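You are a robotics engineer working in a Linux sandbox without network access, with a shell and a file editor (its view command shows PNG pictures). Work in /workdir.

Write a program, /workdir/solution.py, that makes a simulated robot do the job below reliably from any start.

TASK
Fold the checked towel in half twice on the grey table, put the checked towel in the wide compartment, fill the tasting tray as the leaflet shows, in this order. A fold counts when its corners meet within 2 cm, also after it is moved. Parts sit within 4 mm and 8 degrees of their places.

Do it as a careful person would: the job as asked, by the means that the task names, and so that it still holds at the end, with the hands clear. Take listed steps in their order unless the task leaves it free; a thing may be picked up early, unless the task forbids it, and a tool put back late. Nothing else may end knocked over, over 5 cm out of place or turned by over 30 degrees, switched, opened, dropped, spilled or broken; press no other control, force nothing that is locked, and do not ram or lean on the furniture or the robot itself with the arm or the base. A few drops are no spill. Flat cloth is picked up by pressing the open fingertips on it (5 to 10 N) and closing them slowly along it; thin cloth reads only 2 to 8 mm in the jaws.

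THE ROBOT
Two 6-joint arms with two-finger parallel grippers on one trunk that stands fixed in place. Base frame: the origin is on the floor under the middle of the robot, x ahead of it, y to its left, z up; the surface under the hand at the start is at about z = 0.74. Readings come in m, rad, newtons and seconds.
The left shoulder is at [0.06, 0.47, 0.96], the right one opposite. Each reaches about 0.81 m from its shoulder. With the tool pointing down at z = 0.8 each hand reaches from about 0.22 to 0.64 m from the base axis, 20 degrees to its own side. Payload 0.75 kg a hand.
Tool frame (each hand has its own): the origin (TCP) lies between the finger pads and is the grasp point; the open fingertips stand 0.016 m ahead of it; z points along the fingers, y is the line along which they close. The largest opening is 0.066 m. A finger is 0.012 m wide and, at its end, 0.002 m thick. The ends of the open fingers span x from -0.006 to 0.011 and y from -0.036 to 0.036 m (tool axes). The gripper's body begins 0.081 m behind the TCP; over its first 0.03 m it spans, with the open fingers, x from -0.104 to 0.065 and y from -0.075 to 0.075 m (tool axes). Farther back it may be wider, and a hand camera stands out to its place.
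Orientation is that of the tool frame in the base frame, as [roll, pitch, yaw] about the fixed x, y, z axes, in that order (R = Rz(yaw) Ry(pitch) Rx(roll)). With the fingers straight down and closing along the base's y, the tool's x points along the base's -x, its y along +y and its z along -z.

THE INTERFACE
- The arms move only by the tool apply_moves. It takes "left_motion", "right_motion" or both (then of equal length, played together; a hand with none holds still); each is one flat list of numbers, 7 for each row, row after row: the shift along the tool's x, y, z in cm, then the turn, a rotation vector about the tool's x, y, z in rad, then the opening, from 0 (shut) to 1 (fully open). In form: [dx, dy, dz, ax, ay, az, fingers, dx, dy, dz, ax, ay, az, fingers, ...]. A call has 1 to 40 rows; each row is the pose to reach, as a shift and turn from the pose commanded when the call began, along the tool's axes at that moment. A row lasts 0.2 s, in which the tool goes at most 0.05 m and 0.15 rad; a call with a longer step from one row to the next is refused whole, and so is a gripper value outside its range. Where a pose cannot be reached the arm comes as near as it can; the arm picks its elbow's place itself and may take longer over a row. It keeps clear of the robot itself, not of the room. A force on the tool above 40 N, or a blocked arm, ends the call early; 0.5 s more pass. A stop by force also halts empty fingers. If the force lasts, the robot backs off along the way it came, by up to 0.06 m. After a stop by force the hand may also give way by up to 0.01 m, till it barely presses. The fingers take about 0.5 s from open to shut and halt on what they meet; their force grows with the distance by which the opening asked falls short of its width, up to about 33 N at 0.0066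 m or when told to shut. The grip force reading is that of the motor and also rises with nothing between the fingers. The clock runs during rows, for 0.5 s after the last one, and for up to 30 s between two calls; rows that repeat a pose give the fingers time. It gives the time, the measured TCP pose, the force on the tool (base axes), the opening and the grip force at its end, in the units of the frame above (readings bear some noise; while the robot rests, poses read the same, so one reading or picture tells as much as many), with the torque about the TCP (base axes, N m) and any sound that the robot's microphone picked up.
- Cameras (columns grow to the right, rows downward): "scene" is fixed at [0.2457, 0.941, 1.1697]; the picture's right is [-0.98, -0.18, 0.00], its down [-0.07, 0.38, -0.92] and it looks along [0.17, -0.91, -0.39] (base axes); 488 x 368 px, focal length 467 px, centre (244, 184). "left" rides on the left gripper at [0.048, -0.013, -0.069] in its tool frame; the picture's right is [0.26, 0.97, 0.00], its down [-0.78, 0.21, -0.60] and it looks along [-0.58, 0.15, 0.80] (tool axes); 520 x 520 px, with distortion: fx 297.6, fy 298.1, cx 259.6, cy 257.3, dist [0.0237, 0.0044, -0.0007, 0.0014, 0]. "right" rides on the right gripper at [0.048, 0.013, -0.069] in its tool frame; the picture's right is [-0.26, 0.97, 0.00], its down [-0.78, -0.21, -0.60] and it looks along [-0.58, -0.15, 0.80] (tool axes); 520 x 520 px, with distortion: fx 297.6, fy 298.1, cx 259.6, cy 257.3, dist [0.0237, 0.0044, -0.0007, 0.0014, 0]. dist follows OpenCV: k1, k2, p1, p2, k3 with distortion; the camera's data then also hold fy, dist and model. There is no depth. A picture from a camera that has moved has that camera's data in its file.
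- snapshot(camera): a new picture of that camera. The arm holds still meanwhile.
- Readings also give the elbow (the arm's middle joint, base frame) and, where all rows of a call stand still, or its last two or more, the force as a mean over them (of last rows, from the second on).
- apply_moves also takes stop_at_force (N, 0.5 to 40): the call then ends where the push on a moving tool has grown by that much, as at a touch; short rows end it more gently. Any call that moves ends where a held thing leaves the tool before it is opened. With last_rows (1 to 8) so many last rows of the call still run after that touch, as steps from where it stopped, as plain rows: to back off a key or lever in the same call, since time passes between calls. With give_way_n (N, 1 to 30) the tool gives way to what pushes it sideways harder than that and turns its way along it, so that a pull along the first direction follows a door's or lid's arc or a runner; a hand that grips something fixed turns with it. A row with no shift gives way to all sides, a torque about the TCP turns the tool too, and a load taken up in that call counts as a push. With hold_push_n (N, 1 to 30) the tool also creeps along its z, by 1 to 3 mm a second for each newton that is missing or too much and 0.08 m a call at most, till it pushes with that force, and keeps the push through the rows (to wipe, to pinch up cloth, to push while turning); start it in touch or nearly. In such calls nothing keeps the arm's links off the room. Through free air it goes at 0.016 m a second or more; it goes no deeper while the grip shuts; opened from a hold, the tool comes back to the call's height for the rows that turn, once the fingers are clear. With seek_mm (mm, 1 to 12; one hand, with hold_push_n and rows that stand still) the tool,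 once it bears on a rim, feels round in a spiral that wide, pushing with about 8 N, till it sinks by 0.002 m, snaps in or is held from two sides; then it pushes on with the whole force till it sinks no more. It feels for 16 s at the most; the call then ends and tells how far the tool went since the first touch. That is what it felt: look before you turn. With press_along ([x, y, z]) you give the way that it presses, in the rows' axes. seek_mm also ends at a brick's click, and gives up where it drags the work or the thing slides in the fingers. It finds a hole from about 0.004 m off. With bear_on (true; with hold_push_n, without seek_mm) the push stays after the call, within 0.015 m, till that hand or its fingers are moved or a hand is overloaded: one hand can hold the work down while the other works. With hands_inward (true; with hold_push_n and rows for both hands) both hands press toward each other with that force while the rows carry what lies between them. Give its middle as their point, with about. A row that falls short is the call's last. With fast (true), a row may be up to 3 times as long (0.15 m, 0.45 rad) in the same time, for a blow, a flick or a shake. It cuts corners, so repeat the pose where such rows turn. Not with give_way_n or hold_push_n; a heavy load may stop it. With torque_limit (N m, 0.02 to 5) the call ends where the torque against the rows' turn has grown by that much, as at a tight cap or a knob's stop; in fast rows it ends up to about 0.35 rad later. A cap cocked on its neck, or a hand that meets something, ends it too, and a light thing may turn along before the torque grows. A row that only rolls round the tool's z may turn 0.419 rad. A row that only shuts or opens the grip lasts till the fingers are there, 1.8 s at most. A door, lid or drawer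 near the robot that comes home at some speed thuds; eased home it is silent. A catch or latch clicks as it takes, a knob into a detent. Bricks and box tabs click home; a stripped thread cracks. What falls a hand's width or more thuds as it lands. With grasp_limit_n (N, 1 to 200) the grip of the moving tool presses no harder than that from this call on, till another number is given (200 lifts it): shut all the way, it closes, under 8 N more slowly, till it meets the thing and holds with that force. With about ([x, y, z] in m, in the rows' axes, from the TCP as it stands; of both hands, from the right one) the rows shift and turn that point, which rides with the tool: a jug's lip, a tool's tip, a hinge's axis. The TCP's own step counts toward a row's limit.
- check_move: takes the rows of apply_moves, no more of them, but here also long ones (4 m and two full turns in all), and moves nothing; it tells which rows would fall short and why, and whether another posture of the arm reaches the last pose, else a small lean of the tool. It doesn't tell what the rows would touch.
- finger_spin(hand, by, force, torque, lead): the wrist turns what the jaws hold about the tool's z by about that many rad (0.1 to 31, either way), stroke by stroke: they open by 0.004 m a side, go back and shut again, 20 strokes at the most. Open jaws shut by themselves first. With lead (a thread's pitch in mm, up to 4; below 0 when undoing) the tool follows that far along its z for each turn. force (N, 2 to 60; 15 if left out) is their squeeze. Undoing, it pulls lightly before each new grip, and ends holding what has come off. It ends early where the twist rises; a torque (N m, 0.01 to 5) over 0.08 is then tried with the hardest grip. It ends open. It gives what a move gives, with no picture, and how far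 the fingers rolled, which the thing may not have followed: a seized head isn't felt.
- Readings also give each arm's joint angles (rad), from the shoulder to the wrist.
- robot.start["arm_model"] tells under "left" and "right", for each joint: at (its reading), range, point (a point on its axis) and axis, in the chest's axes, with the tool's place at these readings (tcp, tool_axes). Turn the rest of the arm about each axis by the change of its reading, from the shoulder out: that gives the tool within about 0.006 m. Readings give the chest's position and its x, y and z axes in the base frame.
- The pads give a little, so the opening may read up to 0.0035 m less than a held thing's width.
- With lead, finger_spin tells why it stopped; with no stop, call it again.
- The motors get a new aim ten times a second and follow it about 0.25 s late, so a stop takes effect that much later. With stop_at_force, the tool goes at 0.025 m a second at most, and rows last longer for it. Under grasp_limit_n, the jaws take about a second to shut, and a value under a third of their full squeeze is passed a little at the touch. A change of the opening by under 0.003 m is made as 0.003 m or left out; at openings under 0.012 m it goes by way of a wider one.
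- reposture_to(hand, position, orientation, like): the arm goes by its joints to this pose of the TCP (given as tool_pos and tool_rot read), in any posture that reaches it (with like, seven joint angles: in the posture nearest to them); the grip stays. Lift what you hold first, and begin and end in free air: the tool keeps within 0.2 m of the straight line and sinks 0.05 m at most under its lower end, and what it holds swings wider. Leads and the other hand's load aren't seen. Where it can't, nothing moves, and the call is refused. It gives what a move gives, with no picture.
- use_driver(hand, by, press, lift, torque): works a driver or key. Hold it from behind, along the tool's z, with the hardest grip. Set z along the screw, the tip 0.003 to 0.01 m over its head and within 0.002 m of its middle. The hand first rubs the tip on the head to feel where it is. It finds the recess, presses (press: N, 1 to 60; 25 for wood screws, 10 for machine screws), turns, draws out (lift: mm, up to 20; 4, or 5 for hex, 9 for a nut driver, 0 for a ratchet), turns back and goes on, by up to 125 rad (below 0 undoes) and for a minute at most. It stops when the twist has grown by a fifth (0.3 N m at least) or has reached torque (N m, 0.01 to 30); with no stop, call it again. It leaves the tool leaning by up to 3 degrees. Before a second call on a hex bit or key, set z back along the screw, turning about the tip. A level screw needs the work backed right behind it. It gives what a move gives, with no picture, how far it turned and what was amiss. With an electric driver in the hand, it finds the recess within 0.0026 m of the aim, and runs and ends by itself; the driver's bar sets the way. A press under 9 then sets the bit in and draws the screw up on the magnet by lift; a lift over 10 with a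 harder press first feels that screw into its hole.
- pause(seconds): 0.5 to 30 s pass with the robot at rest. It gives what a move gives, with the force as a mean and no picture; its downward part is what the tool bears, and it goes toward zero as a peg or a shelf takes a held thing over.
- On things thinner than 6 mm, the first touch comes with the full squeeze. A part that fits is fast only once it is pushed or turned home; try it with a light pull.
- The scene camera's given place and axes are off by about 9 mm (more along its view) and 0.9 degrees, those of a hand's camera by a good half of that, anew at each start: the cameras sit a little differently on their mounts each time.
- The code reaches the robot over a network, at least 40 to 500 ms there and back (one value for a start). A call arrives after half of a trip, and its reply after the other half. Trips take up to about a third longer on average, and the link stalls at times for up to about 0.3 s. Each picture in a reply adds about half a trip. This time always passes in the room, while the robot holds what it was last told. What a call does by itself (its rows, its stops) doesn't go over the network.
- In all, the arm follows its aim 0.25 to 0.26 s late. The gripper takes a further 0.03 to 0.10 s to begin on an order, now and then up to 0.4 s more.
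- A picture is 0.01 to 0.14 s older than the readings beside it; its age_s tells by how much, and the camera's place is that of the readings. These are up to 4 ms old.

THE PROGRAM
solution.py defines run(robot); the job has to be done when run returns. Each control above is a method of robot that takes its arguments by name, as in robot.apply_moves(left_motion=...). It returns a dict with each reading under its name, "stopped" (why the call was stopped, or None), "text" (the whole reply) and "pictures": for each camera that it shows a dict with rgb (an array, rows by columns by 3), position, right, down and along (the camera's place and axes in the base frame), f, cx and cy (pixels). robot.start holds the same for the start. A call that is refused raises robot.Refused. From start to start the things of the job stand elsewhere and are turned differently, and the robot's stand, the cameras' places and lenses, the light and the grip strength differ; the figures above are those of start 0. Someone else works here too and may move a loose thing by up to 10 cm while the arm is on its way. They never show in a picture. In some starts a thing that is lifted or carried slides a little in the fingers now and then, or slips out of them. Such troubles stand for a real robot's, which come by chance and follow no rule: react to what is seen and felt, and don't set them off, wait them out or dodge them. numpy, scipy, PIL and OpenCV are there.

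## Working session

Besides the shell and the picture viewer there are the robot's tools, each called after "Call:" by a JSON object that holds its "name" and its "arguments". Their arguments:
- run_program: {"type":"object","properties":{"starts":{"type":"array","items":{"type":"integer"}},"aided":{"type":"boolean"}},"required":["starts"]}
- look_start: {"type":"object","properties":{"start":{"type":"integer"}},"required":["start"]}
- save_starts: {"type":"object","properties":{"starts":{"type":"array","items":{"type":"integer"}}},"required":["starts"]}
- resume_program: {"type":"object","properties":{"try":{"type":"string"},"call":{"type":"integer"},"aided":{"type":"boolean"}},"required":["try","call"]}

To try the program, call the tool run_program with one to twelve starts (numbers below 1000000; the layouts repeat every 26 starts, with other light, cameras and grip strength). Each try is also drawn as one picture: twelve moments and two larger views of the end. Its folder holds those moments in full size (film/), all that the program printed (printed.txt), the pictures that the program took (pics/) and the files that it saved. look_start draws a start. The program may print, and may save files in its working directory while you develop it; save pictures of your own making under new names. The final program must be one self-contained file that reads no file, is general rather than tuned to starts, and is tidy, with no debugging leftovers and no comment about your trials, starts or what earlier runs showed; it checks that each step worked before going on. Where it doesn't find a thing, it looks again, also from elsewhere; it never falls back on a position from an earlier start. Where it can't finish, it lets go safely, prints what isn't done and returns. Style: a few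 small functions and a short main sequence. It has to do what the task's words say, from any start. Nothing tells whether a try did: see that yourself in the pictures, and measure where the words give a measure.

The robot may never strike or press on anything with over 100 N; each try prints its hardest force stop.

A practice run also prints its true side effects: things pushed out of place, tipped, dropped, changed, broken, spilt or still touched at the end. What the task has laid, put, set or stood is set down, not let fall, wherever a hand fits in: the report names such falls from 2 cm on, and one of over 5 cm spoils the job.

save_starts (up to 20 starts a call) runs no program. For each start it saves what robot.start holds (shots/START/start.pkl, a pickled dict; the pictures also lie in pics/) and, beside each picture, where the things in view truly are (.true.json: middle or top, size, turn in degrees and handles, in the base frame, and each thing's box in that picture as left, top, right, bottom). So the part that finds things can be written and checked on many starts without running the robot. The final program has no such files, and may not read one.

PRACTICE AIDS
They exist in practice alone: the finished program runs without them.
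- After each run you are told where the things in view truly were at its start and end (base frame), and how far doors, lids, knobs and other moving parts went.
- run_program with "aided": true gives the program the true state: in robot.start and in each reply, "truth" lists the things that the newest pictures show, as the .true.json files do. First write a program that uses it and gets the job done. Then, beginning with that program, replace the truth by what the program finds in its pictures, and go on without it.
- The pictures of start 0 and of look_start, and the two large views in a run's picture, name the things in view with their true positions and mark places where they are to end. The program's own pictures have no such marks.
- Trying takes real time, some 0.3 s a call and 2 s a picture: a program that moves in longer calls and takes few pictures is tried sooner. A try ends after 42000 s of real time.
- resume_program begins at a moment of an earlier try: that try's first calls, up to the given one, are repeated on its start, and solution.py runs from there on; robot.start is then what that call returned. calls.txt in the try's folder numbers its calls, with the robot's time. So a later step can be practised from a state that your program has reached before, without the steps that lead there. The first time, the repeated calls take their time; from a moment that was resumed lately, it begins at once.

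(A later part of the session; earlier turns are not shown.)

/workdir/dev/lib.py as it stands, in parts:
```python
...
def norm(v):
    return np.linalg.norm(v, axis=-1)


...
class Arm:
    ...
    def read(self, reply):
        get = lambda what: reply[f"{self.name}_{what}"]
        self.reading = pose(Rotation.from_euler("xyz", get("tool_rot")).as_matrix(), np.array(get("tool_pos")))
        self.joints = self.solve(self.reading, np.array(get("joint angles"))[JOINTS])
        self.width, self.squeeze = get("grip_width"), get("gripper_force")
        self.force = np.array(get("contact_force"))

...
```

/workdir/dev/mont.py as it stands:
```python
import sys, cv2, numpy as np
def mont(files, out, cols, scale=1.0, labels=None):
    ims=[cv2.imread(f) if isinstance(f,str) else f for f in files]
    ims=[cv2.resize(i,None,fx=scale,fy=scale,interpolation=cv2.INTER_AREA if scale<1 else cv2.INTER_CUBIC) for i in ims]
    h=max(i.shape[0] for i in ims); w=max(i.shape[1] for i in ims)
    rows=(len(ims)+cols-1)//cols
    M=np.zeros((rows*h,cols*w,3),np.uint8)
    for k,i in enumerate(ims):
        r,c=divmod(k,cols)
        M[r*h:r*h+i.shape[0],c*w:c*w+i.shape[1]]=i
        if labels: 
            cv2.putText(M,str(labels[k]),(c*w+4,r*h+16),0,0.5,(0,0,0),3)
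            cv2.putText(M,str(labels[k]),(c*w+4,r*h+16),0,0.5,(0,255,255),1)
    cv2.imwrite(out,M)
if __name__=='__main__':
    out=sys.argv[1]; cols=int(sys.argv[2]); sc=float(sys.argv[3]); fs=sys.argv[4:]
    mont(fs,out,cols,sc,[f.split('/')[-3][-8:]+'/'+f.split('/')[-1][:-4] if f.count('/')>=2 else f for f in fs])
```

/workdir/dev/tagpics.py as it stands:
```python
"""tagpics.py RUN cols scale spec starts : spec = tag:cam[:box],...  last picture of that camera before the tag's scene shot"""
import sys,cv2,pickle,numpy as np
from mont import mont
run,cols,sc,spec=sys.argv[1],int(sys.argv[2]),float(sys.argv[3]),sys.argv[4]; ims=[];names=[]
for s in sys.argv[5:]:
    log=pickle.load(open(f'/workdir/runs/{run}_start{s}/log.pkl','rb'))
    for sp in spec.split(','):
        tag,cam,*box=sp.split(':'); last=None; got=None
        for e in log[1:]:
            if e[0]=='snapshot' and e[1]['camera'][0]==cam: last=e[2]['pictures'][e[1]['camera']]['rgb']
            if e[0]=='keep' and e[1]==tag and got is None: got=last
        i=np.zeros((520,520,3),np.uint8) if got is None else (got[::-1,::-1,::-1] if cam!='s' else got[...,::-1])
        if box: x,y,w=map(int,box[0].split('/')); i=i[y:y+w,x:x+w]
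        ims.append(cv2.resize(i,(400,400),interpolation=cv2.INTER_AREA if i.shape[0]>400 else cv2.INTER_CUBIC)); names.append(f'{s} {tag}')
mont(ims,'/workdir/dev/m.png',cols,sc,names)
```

Call:
{"name": "run_program", "arguments": {"starts": [0,1,2,4,7,8,10,11,12,16,3,9], "aided": true}}

```text
start 0: the program ran to its end; ended at 160 s after 97 calls; force stops 0; side effects: none; picture: runs/019_start0/film.png
truly, at the start (base frame, m): checked towel middle [0.386, 0.019, 0.741], its own corners [[0.231, -0.188, 0.741], [0.532, -0.186, 0.741], [0.535, 0.216, 0.741], [0.233, 0.214, 0.742]], 100% lying open; grey table top [0.585, -0.05, 0.74], turned -90.0 degrees; wide compartment top [0.41, -0.396, 0.748], turned -90.0 degrees; honey pot middle [0.7, 0.238, 0.77], turned 88.0 degrees; honey dipper middle [0.509, 0.302, 0.803], turned -83.0 degrees; pot lid middle [0.434, 0.385, 0.753], turned 16.0 degrees; pale honey jar middle [0.325, 0.314, 0.765], turned 99.0 degrees; amber honey jar middle [0.415, 0.292, 0.765], turned 18.0 degrees; dark honey jar middle [0.494, 0.485, 0.765], turned 90.0 degrees; tasting tray middle [0.41, -0.355, 0.755], turned -90.0 degrees; dipper stand middle [0.509, 0.302, 0.755], turned -83.0 degrees
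truly, at the end (base frame, m): checked towel middle [0.405, -0.408, 0.752], its own corners [[0.308, -0.345, 0.754], [0.289, -0.348, 0.749], [0.314, -0.341, 0.751], [0.321, -0.336, 0.749]], 27% lying open; grey table top [0.585, -0.05, 0.74], turned -90.0 degrees; wide compartment top [0.41, -0.396, 0.748], turned -90.0 degrees; honey pot middle [0.7, 0.238, 0.77], turned 88.0 degrees; honey dipper middle [0.509, 0.302, 0.803], turned -83.0 degrees; pot lid middle [0.434, 0.385, 0.753], turned 16.0 degrees; pale honey jar middle [0.325, 0.314, 0.765], turned 99.0 degrees; amber honey jar middle [0.415, 0.292, 0.765], turned 18.0 degrees; dark honey jar middle [0.494, 0.485, 0.765], turned 90.0 degrees; tasting tray middle [0.41, -0.355, 0.755], turned -90.0 degrees; dipper stand middle [0.509, 0.302, 0.755], turned -83.0 degrees; tray leaflet middle [0.773, -0.062, 0.873], turned -103.0 degrees

start 1: the program ran to its end; ended at 148 s after 88 calls; force stops 0; side effects: none; picture: runs/019_start1/film.png
truly, at the start (base frame, m): checked towel middle [0.48, 0.02, 0.741], its own corners [[0.328, -0.19, 0.741], [0.629, -0.183, 0.741], [0.625, 0.22, 0.741], [0.324, 0.213, 0.742]], 100% lying open; grey table top [0.585, -0.05, 0.74], turned -90.0 degrees; wide compartment top [0.41, -0.396, 0.748], turned -90.0 degrees; honey pot middle [0.614, 0.449, 0.77], turned -18.0 degrees; honey dipper middle [0.644, 0.265, 0.803], turned -70.0 degrees; pot lid middle [0.452, 0.298, 0.753], turned -119.0 degrees; pale honey jar middle [0.333, 0.37, 0.765], turned 72.0 degrees; amber honey jar middle [0.756, 0.31, 0.765], turned 130.0 degrees; dark honey jar middle [0.284, 0.282, 0.765], turned 132.0 degrees; tasting tray middle [0.41, -0.355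, 0.755], turned -90.0 degrees; folded teal t-shirt middle [0.44, 1.047, 0.771], turned -89.0 degrees
truly, at the end (base frame, m): checked towel middle [0.404, -0.39, 0.757], its own corners [[0.355, -0.305, 0.76], [0.347, -0.297, 0.765], [0.35, -0.298, 0.755], [0.343, -0.3, 0.749]], 25% lying open; grey table top [0.585, -0.05, 0.74], turned -90.0 degrees; wide compartment top [0.41, -0.396, 0.748], turned -90.0 degrees; honey pot middle [0.614, 0.449, 0.77], turned -18.0 degrees; honey dipper middle [0.644, 0.265, 0.803], turned -70.0 degrees; pale honey jar middle [0.333, 0.37, 0.765], turned 72.0 degrees; amber honey jar middle [0.756, 0.31, 0.765], turned 130.0 degrees; dark honey jar middle [0.284, 0.282, 0.765], turned 132.0 degrees; tasting tray middle [0.41, -0.355, 0.755], turned -90.0 degrees; dipper stand middle [0.644, 0.265, 0.755], turned -70.0 degrees

start 2: the program ran to its end; ended at 171 s after 98 calls; force stops 1, the hardest at 49 N; side effects: none; picture: runs/019_start2/film.png
truly, at the start (base frame, m): checked towel middle [0.42, 0.031, 0.741], its own corners [[0.262, -0.174, 0.741], [0.563, -0.177, 0.741], [0.572, 0.226, 0.741], [0.27, 0.229, 0.742]], 100% lying open; grey table top [0.585, -0.05, 0.74], turned -90.0 degrees; wide compartment top [0.41, -0.396, 0.748], turned -90.0 degrees; honey pot middle [0.365, 0.304, 0.77], turned -171.0 degrees; honey dipper middle [0.666, 0.231, 0.803], turned -117.0 degrees; pot lid middle [0.309, 0.447, 0.753], turned 61.0 degrees; pale honey jar middle [0.483, 0.307, 0.765], turned 149.0 degrees; amber honey jar middle [0.667, 0.34, 0.765], turned 56.0 degrees; dark honey jar middle [0.457, 0.492, 0.765], turned 52.0 degrees; tasting tray middle [0.41, -0.355, 0.755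], turned -90.0 degrees; folded teal t-shirt middle [0.44, 1.047, 0.771], turned -89.0 degrees; folded teal t-shirt middle [0.432, 1.05, 0.75], turned -91.0 degrees
truly, at the end (base frame, m): checked towel middle [0.407, -0.408, 0.752], its own corners [[0.309, -0.347, 0.753], [0.307, -0.333, 0.75], [0.317, -0.33, 0.75], [0.326, -0.325, 0.749]], 27% lying open; grey table top [0.585, -0.05, 0.74], turned -90.0 degrees; wide compartment top [0.41, -0.396, 0.748], turned -90.0 degrees; honey pot middle [0.365, 0.304, 0.77], turned -171.0 degrees; honey dipper middle [0.666, 0.231, 0.803], turned -117.0 degrees; pot lid middle [0.309, 0.447, 0.753], turned 61.0 degrees; pale honey jar middle [0.483, 0.307, 0.765], turned 149.0 degrees; amber honey jar middle [0.667, 0.34, 0.765], turned 56.0 degrees; dark honey jar middle [0.457, 0.492, 0.765], turned 52.0 degrees; tasting tray middle [0.41, -0.355, 0.755], turned -90.0 degrees; tray leaflet middle [0.809, -0.189, 0.873], turned -93.0 degrees; dipper stand middle [0.666, 0.231, 0.755], turned -117.0 degrees

start 4: the program ran to its end; ended at 154 s after 89 calls; force stops 0; side effects: none; picture: runs/019_start4/film.png
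truly, at the start (base frame, m): checked towel middle [0.462, 0.022, 0.741], its own corners [[0.3, -0.18, 0.741], [0.601, -0.188, 0.741], [0.617, 0.215, 0.741], [0.316, 0.223, 0.742]], 100% lying open; grey table top [0.585, -0.05, 0.74], turned -90.0 degrees; wide compartment top [0.41, -0.396, 0.748], turned -90.0 degrees; honey pot middle [0.474, 0.424, 0.77], turned -62.0 degrees; honey dipper middle [0.674, 0.144, 0.803], turned -103.0 degrees; pot lid middle [0.487, 0.31, 0.753], turned 34.0 degrees; pale honey jar middle [0.394, 0.392, 0.765], turned -95.0 degrees; amber honey jar middle [0.397, 0.304, 0.765], turned -113.0 degrees; dark honey jar middle [0.296, 0.408, 0.765], turned -2.0 degrees; dipper stand middle [0.674, 0.144, 0.755], turned -103.0 degrees; tasting tray middle [0.41, -0.355, 0.755], turned -90.0 degrees
truly, at the end (base frame, m): checked towel middle [0.413, -0.404, 0.752], its own corners [[0.312, -0.334, 0.752], [0.303, -0.328, 0.749], [0.331, -0.329, 0.751], [0.336, -0.326, 0.749]], 26% lying open; grey table top [0.585, -0.05, 0.74], turned -90.0 degrees; wide compartment top [0.41, -0.396, 0.748], turned -90.0 degrees; honey pot middle [0.474, 0.424, 0.77], turned -62.0 degrees; honey dipper middle [0.674, 0.144, 0.803], turned -103.0 degrees; pot lid middle [0.487, 0.31, 0.753], turned 34.0 degrees; pale honey jar middle [0.394, 0.392, 0.765], turned -95.0 degrees; amber honey jar middle [0.397, 0.304, 0.765], turned -113.0 degrees; dark honey jar middle [0.296, 0.408, 0.765], turned -2.0 degrees; tasting tray middle [0.41, -0.355, 0.755], turned -90.0 degrees; tray leaflet middle [0.728, -0.188, 0.873], turned -89.0 degrees; dipper stand middle [0.674, 0.144, 0.755], turned -103.0 degrees

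start 7: the program ran to its end; ended at 173 s after 95 calls; force stops 0; side effects: none; picture: runs/019_start7/film.png
truly, at the start (base frame, m): checked towel middle [0.385, 0.02, 0.741], its own corners [[0.222, -0.181, 0.741], [0.523, -0.191, 0.741], [0.541, 0.211, 0.741], [0.24, 0.221, 0.742]], 100% lying open; grey table top [0.585, -0.05, 0.74], turned -90.0 degrees; wide compartment top [0.41, -0.396, 0.748], turned -90.0 degrees; honey pot middle [0.682, 0.295, 0.77], turned -131.0 degrees; honey dipper middle [0.577, 0.281, 0.803], turned -73.0 degrees; pot lid middle [0.525, 0.463, 0.753], turned 140.0 degrees; pale honey jar middle [0.265, 0.456, 0.765], turned -29.0 degrees; amber honey jar middle [0.281, 0.349, 0.765], turned -156.0 degrees; dark honey jar middle [0.52, 0.371, 0.765], turned 172.0 degrees; tasting tray middle [0.41, -0.355, 0.755], turned -90.0 degrees; tray leaflet middle [0.746, -0.07, 0.873], turned -106.0 degrees; folded teal t-shirt middle [0.44, 1.047, 0.771], turned -89.0 degrees; folded teal t-shirt middle [0.432, 1.05, 0.75], turned -91.0 degrees
truly, at the end (base frame, m): checked towel middle [0.405, -0.407, 0.752], its own corners [[0.314, -0.332, 0.753], [0.308, -0.336, 0.751], [0.317, -0.33, 0.751], [0.321, -0.325, 0.749]], 27% lying open; grey table top [0.585, -0.05, 0.74], turned -90.0 degrees; wide compartment top [0.41, -0.396, 0.748], turned -90.0 degrees; honey pot middle [0.682, 0.295, 0.77], turned -131.0 degrees; honey dipper middle [0.577, 0.281, 0.803], turned -73.0 degrees; pot lid middle [0.525, 0.463, 0.753], turned 140.0 degrees; pale honey jar middle [0.265, 0.456, 0.765], turned -29.0 degrees; amber honey jar middle [0.281, 0.349, 0.765], turned -156.0 degrees; dark honey jar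 middle [0.52, 0.371, 0.765], turned 172.0 degrees; tasting tray middle [0.41, -0.355, 0.755], turned -90.0 degrees; dipper stand middle [0.577, 0.281, 0.755], turned -73.0 degrees; tray leaflet middle [0.746, -0.07, 0.873], turned -106.0 degrees

start 8: the program ran to its end; ended at 150 s after 91 calls; force stops 0; side effects: none; picture: runs/019_start8/film.png
truly, at the start (base frame, m): checked towel middle [0.38, 0.028, 0.741], its own corners [[0.225, -0.179, 0.741], [0.526, -0.177, 0.741], [0.529, 0.225, 0.741], [0.227, 0.223, 0.742]], 100% lying open; grey table top [0.585, -0.05, 0.74], turned -90.0 degrees; wide compartment top [0.41, -0.396, 0.748], turned -90.0 degrees; honey pot middle [0.63, 0.374, 0.77], turned 82.0 degrees; honey dipper middle [0.668, 0.259, 0.803], turned -72.0 degrees; pot lid middle [0.385, 0.382, 0.753], turned -141.0 degrees; pale honey jar middle [0.503, 0.323, 0.765], turned 35.0 degrees; amber honey jar middle [0.291, 0.337, 0.765], turned -97.0 degrees; dark honey jar middle [0.299, 0.424, 0.765], turned 160.0 degrees; tasting tray middle [0.41, -0.355, 0.755], turned -90.0 degrees; folded teal t-shirt middle [0.44, 1.047, 0.771], turned -89.0 degrees; folded teal t-shirt middle [0.432, 1.05, 0.75], turned -91.0 degrees
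truly, at the end (base frame, m): checked towel middle [0.401, -0.405, 0.754], its own corners [[0.295, -0.351, 0.749], [0.358, -0.411, 0.751], [0.312, -0.33, 0.751], [0.317, -0.325, 0.749]], 25% lying open; grey table top [0.585, -0.05, 0.74], turned -90.0 degrees; wide compartment top [0.41, -0.396, 0.748], turned -90.0 degrees; honey pot middle [0.63, 0.374, 0.77], turned 82.0 degrees; honey dipper middle [0.668, 0.259, 0.803], turned -72.0 degrees; pot lid middle [0.385, 0.382, 0.753], turned -141.0 degrees; pale honey jar middle [0.503, 0.323, 0.765], turned 35.0 degrees; amber honey jar middle [0.291, 0.337, 0.765], turned -97.0 degrees; dark honey jar middle [0.299, 0.424, 0.765], turned 160.0 degrees; tasting tray middle [0.41, -0.355, 0.755], turned -90.0 degrees; dipper stand middle [0.668, 0.259, 0.755], turned -72.0 degrees; tray leaflet middle [0.809, -0.109, 0.873], turned -81.0 degrees

start 10: the program ran to its end; ended at 148 s after 88 calls; force stops 0; side effects: none; picture: runs/019_start10/film.png
truly, at the start (base frame, m): checked towel middle [0.452, 0.021, 0.741], its own corners [[0.284, -0.176, 0.741], [0.585, -0.193, 0.741], [0.613, 0.209, 0.741], [0.312, 0.226, 0.742]], 100% lying open; grey table top [0.585, -0.05, 0.74], turned -90.0 degrees; wide compartment top [0.41, -0.396, 0.748], turned -90.0 degrees; honey pot middle [0.518, 0.412, 0.77], turned 23.0 degrees; honey dipper middle [0.709, 0.218, 0.803], turned -79.0 degrees; pot lid middle [0.411, 0.337, 0.753], turned -27.0 degrees; pale honey jar middle [0.432, 0.421, 0.765], turned -64.0 degrees; amber honey jar middle [0.3, 0.295, 0.765], turned 69.0 degrees; dark honey jar middle [0.354, 0.461, 0.765], turned -122.0 degrees; tasting tray middle [0.41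, -0.355, 0.755], turned -90.0 degrees
truly, at the end (base frame, m): checked towel middle [0.394, -0.072, 0.745], its own corners [[0.299, -0.02, 0.749], [0.289, 0.011, 0.741], [0.306, 0.014, 0.741], [0.323, 0.008, 0.741]], 29% lying open; grey table top [0.585, -0.05, 0.74], turned -90.0 degrees; wide compartment top [0.41, -0.396, 0.748], turned -90.0 degrees; honey pot middle [0.518, 0.412, 0.77], turned 23.0 degrees; honey dipper middle [0.709, 0.218, 0.803], turned -79.0 degrees; pot lid middle [0.411, 0.337, 0.753], turned -27.0 degrees; pale honey jar middle [0.432, 0.421, 0.765], turned -64.0 degrees; amber honey jar middle [0.3, 0.295, 0.765], turned 69.0 degrees; dark honey jar middle [0.354, 0.461, 0.765], turned -122.0 degrees; tasting tray middle [0.41, -0.355, 0.755], turned -90.0 degrees; dipper stand middle [0.709, 0.218, 0.755], turned -79.0 degrees

start 11: the program ran to its end; ended at 140 s after 82 calls; force stops 0; side effects: none; picture: runs/019_start11/film.png
truly, at the start (base frame, m): checked towel middle [0.427, 0.018, 0.741], its own corners [[0.266, -0.185, 0.741], [0.568, -0.191, 0.741], [0.581, 0.211, 0.741], [0.28, 0.217, 0.742]], 100% lying open; grey table top [0.585, -0.05, 0.74], turned -90.0 degrees; wide compartment top [0.41, -0.396, 0.748], turned -90.0 degrees; honey pot middle [0.707, 0.265, 0.77], turned 35.0 degrees; honey dipper middle [0.589, 0.307, 0.803], turned -94.0 degrees; pot lid middle [0.451, 0.29, 0.753], turned -8.0 degrees; pale honey jar middle [0.381, 0.463, 0.765], turned -114.0 degrees; amber honey jar middle [0.36, 0.35, 0.765], turned 134.0 degrees; dark honey jar middle [0.257, 0.417, 0.765], turned 152.0 degrees; dipper stand middle [0.589, 0.307, 0.755], turned -94.0 degrees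; tasting tray middle [0.41, -0.355, 0.755], turned -90.0 degrees; tray leaflet middle [0.73, -0.164, 0.873], turned -95.0 degrees
truly, at the end (base frame, m): checked towel middle [0.405, -0.41, 0.752], its own corners [[0.293, -0.358, 0.75], [0.293, -0.343, 0.749], [0.322, -0.334, 0.751], [0.33, -0.33, 0.749]], 27% lying open; grey table top [0.585, -0.05, 0.74], turned -90.0 degrees; wide compartment top [0.41, -0.396, 0.748], turned -90.0 degrees; honey pot middle [0.707, 0.265, 0.77], turned 35.0 degrees; honey dipper middle [0.589, 0.307, 0.803], turned -94.0 degrees; pot lid middle [0.451, 0.29, 0.753], turned -8.0 degrees; pale honey jar middle [0.381, 0.463, 0.765], turned -114.0 degrees; amber honey jar middle [0.36, 0.35, 0.765], turned 134.0 degrees; dark honey jar middle [0.257, 0.417, 0.765], turned 152.0 degrees; tasting tray middle [0.41, -0.355, 0.755], turned -90.0 degrees; tray leaflet middle [0.73, -0.164, 0.873], turned -95.0 degrees; dipper stand middle [0.589, 0.307, 0.755], turned -94.0 degrees

start 12: the program ran to its end; ended at 150 s after 95 calls; force stops 0; side effects: none; picture: runs/019_start12/film.png
truly, at the start (base frame, m): checked towel middle [0.43, 0.017, 0.741], its own corners [[0.268, -0.185, 0.741], [0.569, -0.193, 0.741], [0.585, 0.209, 0.741], [0.284, 0.217, 0.742]], 100% lying open; grey table top [0.585, -0.05, 0.74], turned -90.0 degrees; wide compartment top [0.41, -0.396, 0.748], turned -90.0 degrees; honey pot middle [0.705, 0.286, 0.77], turned -153.0 degrees; honey dipper middle [0.655, 0.168, 0.803], turned -121.0 degrees; pot lid middle [0.473, 0.356, 0.753], turned 59.0 degrees; pale honey jar middle [0.351, 0.438, 0.765], turned 7.0 degrees; amber honey jar middle [0.562, 0.395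, 0.765], turned -128.0 degrees; dark honey jar middle [0.337, 0.318, 0.765], turned -52.0 degrees; tasting tray middle [0.41, -0.355, 0.755], turned -90.0 degrees; dipper stand middle [0.655, 0.168, 0.755], turned -121.0 degrees
truly, at the end (base frame, m): checked towel middle [0.407, -0.4, 0.753], its own corners [[0.311, -0.33, 0.755], [0.304, -0.337, 0.752], [0.314, -0.326, 0.75], [0.323, -0.319, 0.749]], 26% lying open; grey table top [0.585, -0.05, 0.74], turned -90.0 degrees; wide compartment top [0.41, -0.396, 0.748], turned -90.0 degrees; honey pot middle [0.705, 0.286, 0.77], turned -153.0 degrees; honey dipper middle [0.655, 0.168, 0.803], turned -121.0 degrees; pot lid middle [0.473, 0.356, 0.753], turned 59.0 degrees; pale honey jar middle [0.351, 0.438, 0.765], turned 7.0 degrees; amber honey jar middle [0.562, 0.395, 0.765], turned -128.0 degrees; dark honey jar middle [0.337, 0.318, 0.765], turned -52.0 degrees; tasting tray middle [0.41, -0.355, 0.755], turned -90.0 degrees; tray leaflet middle [0.756, -0.189, 0.873], turned -91.0 degrees; dipper stand middle [0.655, 0.168, 0.755], turned -121.0 degrees

start 16: the program ran to its end; ended at 175 s after 98 calls; force stops 0; side effects: none; picture: runs/019_start16/film.png
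truly, at the start (base frame, m): checked towel middle [0.42, 0.031, 0.741], its own corners [[0.262, -0.174, 0.741], [0.563, -0.177, 0.741], [0.572, 0.226, 0.741], [0.27, 0.229, 0.742]], 100% lying open; grey table top [0.585, -0.05, 0.74], turned -90.0 degrees; wide compartment top [0.41, -0.396, 0.748], turned -90.0 degrees; honey pot middle [0.335, 0.293, 0.77], turned -9.0 degrees; honey dipper middle [0.671, 0.173, 0.803], turned -52.0 degrees; pot lid middle [0.465, 0.32, 0.753], turned -61.0 degrees; pale honey jar middle [0.68, 0.457, 0.765], turned -27.0 degrees; amber honey jar middle [0.389, 0.493, 0.765], turned 122.0 degrees; dark honey jar middle [0.316, 0.402, 0.765], turned 35.0 degrees; dipper stand middle [0.671, 0.173, 0.755], turned -52.0 degrees; tasting tray middle [0.41, -0.355, 0.755], turned -90.0 degrees
truly, at the end (base frame, m): checked towel middle [0.392, -0.342, 0.762], its own corners [[0.327, -0.324, 0.751], [0.325, -0.318, 0.749], [0.326, -0.184, 0.759], [0.332, -0.192, 0.765]], 33% lying open; grey table top [0.585, -0.05, 0.74], turned -90.0 degrees; wide compartment top [0.41, -0.396, 0.748], turned -90.0 degrees; honey pot middle [0.335, 0.293, 0.77], turned -9.0 degrees; honey dipper middle [0.671, 0.173, 0.803], turned -52.0 degrees; pot lid middle [0.465, 0.32, 0.753], turned -61.0 degrees; pale honey jar middle [0.68, 0.457, 0.765], turned -27.0 degrees; amber honey jar middle [0.389, 0.493, 0.765], turned 122.0 degrees; dark honey jar middle [0.316, 0.402, 0.765], turned 35.0 degrees; tasting tray middle [0.41, -0.355, 0.755], turned -90.0 degrees; tray leaflet middle [0.746, -0.191, 0.873], turned -79.0 degrees

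start 3: the program ran to its end; ended at 174 s after 96 calls; force stops 0; side effects: none; picture: runs/019_start3/film.png
truly, at the start (base frame, m): checked towel middle [0.488, 0.018, 0.741], its own corners [[0.335, -0.191, 0.741], [0.637, -0.185, 0.741], [0.634, 0.217, 0.741], [0.333, 0.212, 0.742]], 100% lying open; grey table top [0.635, -0.05, 0.74], turned -90.0 degrees; wide compartment top [0.46, -0.396, 0.748], turned -90.0 degrees; honey pot middle [0.486, 0.451, 0.77], turned 77.0 degrees; honey dipper middle [0.536, 0.269, 0.803], turned -107.0 degrees; pot lid middle [0.63, 0.417, 0.753], turned 37.0 degrees; pale honey jar middle [0.763, 0.255, 0.765], turned -23.0 degrees; amber honey jar middle [0.444, 0.35, 0.765], turned -157.0 degrees; dark honey jar middle [0.79, 0.327, 0.765], turned 4.0 degrees; dipper stand middle [0.536, 0.269, 0.755], turned -107.0 degrees; tasting tray middle [0.46, -0.355, 0.755], turned -90.0 degrees
truly, at the end (base frame, m): checked towel middle [0.462, -0.406, 0.754], its own corners [[0.374, -0.331, 0.754], [0.373, -0.323, 0.752], [0.377, -0.325, 0.75], [0.381, -0.321, 0.749]], 25% lying open; grey table top [0.635, -0.05, 0.74], turned -90.0 degrees; wide compartment top [0.46, -0.396, 0.748], turned -90.0 degrees; honey pot middle [0.486, 0.451, 0.77], turned 77.0 degrees; honey dipper middle [0.536, 0.269, 0.803], turned -107.0 degrees; pot lid middle [0.63, 0.417, 0.753], turned 37.0 degrees; pale honey jar middle [0.763, 0.255, 0.765], turned -23.0 degrees; amber honey jar middle [0.444, 0.35, 0.765], turned -157.0 degrees; dark honey jar middle [0.79, 0.327, 0.765], turned 4.0 degrees; tasting tray middle [0.46, -0.355, 0.755], turned -90.0 degrees; dipper stand middle [0.536, 0.269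, 0.755], turned -107.0 degrees; tray leaflet middle [0.826, -0.063, 0.873], turned -93.0 degrees

start 9: the program ran to its end; ended at 176 s after 83 calls; force stops 0; side effects: none; picture: runs/019_start9/film.png
truly, at the start (base frame, m): checked towel middle [0.492, 0.026, 0.741], its own corners [[0.342, -0.185, 0.741], [0.644, -0.175, 0.741], [0.635, 0.227, 0.741], [0.334, 0.217, 0.742]], 100% lying open; grey table top [0.635, -0.05, 0.74], turned -90.0 degrees; wide compartment top [0.46, -0.396, 0.748], turned -90.0 degrees; honey pot middle [0.457, 0.305, 0.77], turned 117.0 degrees; honey dipper middle [0.745, 0.237, 0.803], turned -91.0 degrees; pot lid middle [0.557, 0.351, 0.753], turned 171.0 degrees; pale honey jar middle [0.63, 0.435, 0.765], turned 59.0 degrees; amber honey jar middle [0.382, 0.456, 0.765], turned -79.0 degrees; dark honey jar middle [0.334, 0.383, 0.765], turned -154.0 degrees; tasting tray middle [0.46, -0.355, 0.755], turned -90.0 degrees; dipper stand middle [0.745, 0.237, 0.755], turned -91.0 degrees
truly, at the end (base frame, m): checked towel middle [0.445, -0.086, 0.746], its own corners [[0.35, -0.035, 0.746], [0.327, -0.022, 0.741], [0.357, -0.013, 0.742], [0.364, -0.019, 0.741]], 28% lying open; grey table top [0.635, -0.05, 0.74], turned -90.0 degrees; wide compartment top [0.46, -0.396, 0.748], turned -90.0 degrees; honey pot middle [0.457, 0.305, 0.77], turned 117.0 degrees; honey dipper middle [0.745, 0.237, 0.803], turned -91.0 degrees; pot lid middle [0.557, 0.351, 0.753], turned 171.0 degrees; pale honey jar middle [0.63, 0.435, 0.765], turned 59.0 degrees; amber honey jar middle [0.382, 0.456, 0.765], turned -79.0 degrees; dark honey jar middle [0.334, 0.383, 0.765], turned -154.0 degrees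; tasting tray middle [0.46, -0.355, 0.755], turned -90.0 degrees; dipper stand middle [0.745, 0.237, 0.755], turned -91.0 degrees; tray leaflet middle [0.782, -0.237, 0.873], turned -83.0 degrees
```

```bash
cd /workdir/dev; cat > rep2.py <<'EOF'
"""compact: per tag, corners relative to c2 (mm) and the largest gap"""
import sys,re,ast,numpy as np
run=sys.argv[1]
for s in sys.argv[2:]:
    out=[]
    for l in open(f'/workdir/runs/{run}_start{s}/out.txt').read().split('\n'):
        l=l.replace('np.complex128','').replace('np.float64','').replace(', ',',')
        if '|' in l and 'gaps' in l:
            tag=l.split()[0]; c=np.array(ast.literal_eval(l.split('|')[1].strip())); d=lambda i,j:'%d,%d'%tuple((c[i]-c[j])[:2])
            if tag in('fold1','crease1','retry'): out.append(f'{tag} R {d(1,0)} L {d(2,3)};')
            elif tag=='top': out.append(f'top c2 {c[2][0]},{c[2][1]};')
            elif tag not in('down','pinched','twisted'):
                g=max(np.linalg.norm(c[i]-c[j]) for i in range(4) for j in range(4)); out.append(f'\n   {tag} [{g:.0f}] c0 {d(0,2)} c1 {d(1,2)} c3 {d(3,2)} @{c[2][0]},{c[2][1]} dz{np.ptp(c[:,2])};')
        elif l.startswith(' pinch'): out.append('w'+','.join(re.findall(r'\((0\.\d+),',l.split('->')[-1]))+';')
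        elif l.startswith('  see'): out.append('see'+l[5:]+';') if 'right' not in l and 'left' not in l else None
        elif l.startswith(' stop'): out.append('STOP;') if 'held' not in l else None
        elif l.startswith(('gauge','  press','  at','  File','    ')): pass
        elif l: out.append(l.strip()[:110]+';')
    print(' '.join(out))
EOF
python3 rep2.py 019 0 1 2 4 7 8 10 11 12 16 3 9
```

```text
0 (1,(0.053,0.003,1,0.078,15,1),(0.036,0.005,0.85)) 18:01:39; w0.0021,0.0021; fold1 R 8,6 L 5,7; crease1 R 8,6 L 0,8; w0.0035; top c2 432,-4; apex 0.024 0.036; 
   fold2 [35] c0 1,-8 c1 5,22 c3 -2,-5 @433,-2 dz17; see pack (-3+7j) -6 0.81; 
   crease2 [32] c0 1,-6 c1 5,22 c3 -2,-6 @433,-2 dz16; see pack (-2-0j) 87 0.87; w0.0064; 
   end [34] c0 -4,-4 c1 -25,-7 c3 7,5 @314,-341 dz5; see in (-8-3j) 91 0.8; 
   crease3 [34] c0 -6,-4 c1 -25,-7 c3 7,5 @314,-341 dz5;
1 (1,(0.053,0.0045,1,0.078,0,1),(0.03,0.006,0.8)) 18:00:51; w0.002,0.0022; fold1 R 10,6 L 6,7; crease1 R 10,6 L 6,7; w0.0052; top c2 455,1; apex 0.012 0.019; 
   fold2 [27] c0 -9,-22 c1 -4,-4 c3 -10,1 @449,26 dz26; see pack (37-21j) -3 0.21; 
   crease2 [27] c0 -9,-22 c1 -4,-4 c3 -10,1 @449,26 dz26; see pack (-25-11j) 96 0.29; w0.0022; 
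   end [17] c0 5,-7 c1 -3,1 c3 -7,-2 @350,-298 dz16; see in (-36+8j) 87 0.35;
2 (1,(0.053,0.006,1,0.078,0,1),(0.042,0.005,0.9)) 18:00:56; w0.0022,0.0021; fold1 R 11,7 L 6,8; crease1 R 10,6 L 3,9; STOP; w0.004; top c2 435,38; apex 0.0092 0.015; 
   fold2 [18] c0 -9,4 c1 4,8 c3 -3,-8 @434,40 dz5; see pack (-1-6j) -2 0.9; 
   crease2 [19] c0 -9,7 c1 4,9 c3 -4,-8 @434,40 dz5; see pack (11+3j) 89 0.91; w0.0038; 
   end [36] c0 -12,-23 c1 -10,-3 c3 10,5 @317,-330 dz5; see in (3+1j) 91 1.0; 
   crease3 [28] c0 -8,-17 c1 -10,-3 c3 9,5 @317,-330 dz4;
4 (0,(0.053,0.003,1,0.088,0,1),(0.036,0.007,0.85)) 18:01:40; w0.002,0.0021; fold1 R 10,8 L 1,6; w0.0034; top c2 429,-4; apex 0.0246 0.037; 
   fold2 [31] c0 -5,12 c1 5,24 c3 -2,-6 @429,-3 dz4; see pack (-1-5j) -7 0.81; 
   crease2 [32] c0 -3,15 c1 5,25 c3 -2,-6 @430,-6 dz4; see pack (7+5j) 87 0.9; w0.009; 
   end [34] c0 -24,-14 c1 -28,1 c3 5,4 @331,-329 dz2; see in (-1+1j) 89 1.23; 
   crease3 [33] c0 -19,-5 c1 -28,1 c3 5,3 @331,-329 dz3;
7 (1,(0.053,0.0045,1,0.088,15,1),(0.025,0.006,0.75)) 18:00:56; w0.0045,0.0021; fold1 R 9,6 L 5,8; crease1 R 9,7 L 4,8; w0.0048; top c2 419,14; apex 0.0262 0.039; 
   fold2 [15] c0 -11,5 c1 -5,7 c3 -4,-7 @419,15 dz5; see pack (-1-6j) 1 0.93; 
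   crease2 [14] c0 -8,4 c1 -5,7 c3 -4,-7 @419,15 dz5; see pack (10-1j) 88 0.92; w0.006; 
   end [17] c0 -4,-3 c1 -8,-6 c3 5,5 @316,-330 dz4; see in (7-0j) 87 1.11; 
   crease3 [17] c0 -3,-2 c1 -9,-6 c3 4,5 @317,-330 dz4;
8 (1,(0.053,0.006,1,0.088,15,0),(0.036,0.004,0.85)) 18:00:56; w0.0022,0.0019; fold1 R 10,7 L 5,5; crease1 R 10,7 L 4,6; w0.0043; top c2 419,42; apex 0.0045 0.012; 
   fold2 [92] c0 -14,8 c1 -80,-45 c3 -4,-6 @420,45 dz2; see pack (-1-2j) 0 0.63; see pack (5-1j) 89 0.52; w0.0049; 
   end [95] c0 -17,-22 c1 45,-82 c3 4,4 @313,-329 dz2; see in (6-3j) 94 0.84; 
   crease3 [95] c0 -17,-21 c1 46,-81 c3 5,5 @312,-330 dz2;
10 (1,(0.053,0.003,1,0.098,15,1),(0.03,0.004,0.8)) 18:01:34; w0.0022,0.0024; fold1 R 35,15 L 4,18; crease1 R 35,15 L 4,18; w0.0034; top c2 419,-11; apex 0.0289 0.043; 
   fold2 [40] c0 -36,1 c1 -2,16 c3 -7,-17 @419,-11 dz15; see pack (4-1j) -3 0.44; 
   crease2 [39] c0 -35,7 c1 -1,17 c3 -6,-17 @419,-12 dz9; see pack (4+3j) 89 0.95; w0.0; carry 0.022 None [0.0]; 
   end [38] c0 -7,-34 c1 -17,-3 c3 17,-6 @306,14 dz8; see in (37-274j) 85 -0.15;
11 (0,(0.053,0.0045,1,0.098,0,0),(0.036,0.005,0.85)) 18:01:36; w0.0022,0.0019; fold1 R 13,8 L 1,10; w0.0045; top c2 422,13; apex 0.018 0.028; 
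   fold2 [37] c0 -18,24 c1 -3,28 c3 -3,-9 @423,14 dz3; see pack (3-8j) -1 0.73; see pack (10+0j) 90 0.86; w0.0038; 
   end [49] c0 -31,-25 c1 -31,-10 c3 8,4 @322,-334 dz2; see in (6+1j) 95 0.73; 
   crease3 [46] c0 -29,-24 c1 -29,-9 c3 8,4 @322,-334 dz2;
12 (1,(0.056,0.006,1,0.098,0,1),(0.03,0.006,0.8)) 18:00:53; w0.0023,0.0023; fold1 R 10,5 L 10,7; crease1 R 9,6 L 6,8; w0.0067; top c2 417,46; apex 0.0047 0.012; 
   fold2 [17] c0 -2,8 c1 4,5 c3 -6,-7 @418,53 dz6; see pack (-2-8j) -3 0.89; 
   crease2 [16] c0 3,5 c1 4,5 c3 -6,-7 @418,53 dz6; see pack (8-0j) 89 0.87; w0.0083; 
   end [29] c0 -12,-13 c1 -12,-13 c3 9,7 @314,-326 dz4; see in (5-4j) 92 1.15; 
   crease3 [26] c0 -3,-4 c1 -10,-11 c3 9,7 @314,-326 dz6;
16 (1,(0.05,0.004,0.95,0.083,15,1),(0.042,0.007,0.9)) 18:01:39; w0.0021,0.0021; fold1 R 8,9 L 0,11; crease1 R 8,8 L 0,12; w0.0045; top c2 423,13; apex 0.0286 0.043; 
   fold2 [18] c0 -8,6 c1 -2,7 c3 -2,-11 @423,14 dz4; see pack (-3-6j) 1 1.02; 
   crease2 [18] c0 -5,5 c1 -2,7 c3 -2,-11 @423,14 dz4; see pack (8-1j) 87 0.99; w0.009; 
   end [140] c0 1,-140 c1 -1,-134 c3 6,-8 @326,-184 dz16; see in (1+4j) 85 0.66; 
   crease3 [140] c0 1,-140 c1 -1,-134 c3 6,-8 @326,-184 dz16;
3 (1,(0.05,0.005,0.95,0.083,0,1),(0.036,0.005,0.85)) 18:00:56; w0.002,0.002; fold1 R 12,8 L 4,7; crease1 R 11,7 L 5,7; w0.0061; top c2 464,44; apex 0.0043 0.012; 
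   fold2 [16] c0 -11,6 c1 3,4 c3 -5,-8 @460,64 dz5; see pack (-1-6j) 1 0.7; 
   crease2 [15] c0 -10,5 c1 3,4 c3 -5,-8 @460,64 dz5; see pack (4-2j) 90 0.47; w0.0032; 
   end [17] c0 -6,-9 c1 -4,2 c3 4,4 @377,-325 dz5; see in (2-3j) 84 0.78; 
   crease3 [13] c0 -3,-6 c1 -4,2 c3 4,4 @377,-325 dz5;
9 (0,(0.05,0.004,0.95,0.073,0,1),(0.03,0.005,0.8)) 18:01:38; w0.0024,0.0024; fold1 R 11,7 L 5,9; w0.0034; top c2 462,17; apex 0.017 0.026; 
   fold2 [39] c0 -20,-2 c1 -7,27 c3 -6,-7 @462,19 dz19; see pack (-11+23j) 4 0.38; 
   crease2 [39] c0 -21,-1 c1 -8,27 c3 -6,-7 @462,18 dz18; see pack (-12-14j) 97 0.64; w0.0; carry 0.022 None [0.0]; 
   end [37] c0 -7,-22 c1 -30,-9 c3 7,-6 @357,-13 dz5; see in (33-262j) 87 -0.13;
```

```bash
cd /workdir/dev
python3 tagpics.py 019 6 0.7 top:l:100/60/380,fold2:r:40/170/350 0 1 2 4 7 8 10 11 12 16 3 9
```

```text
(no output)
```

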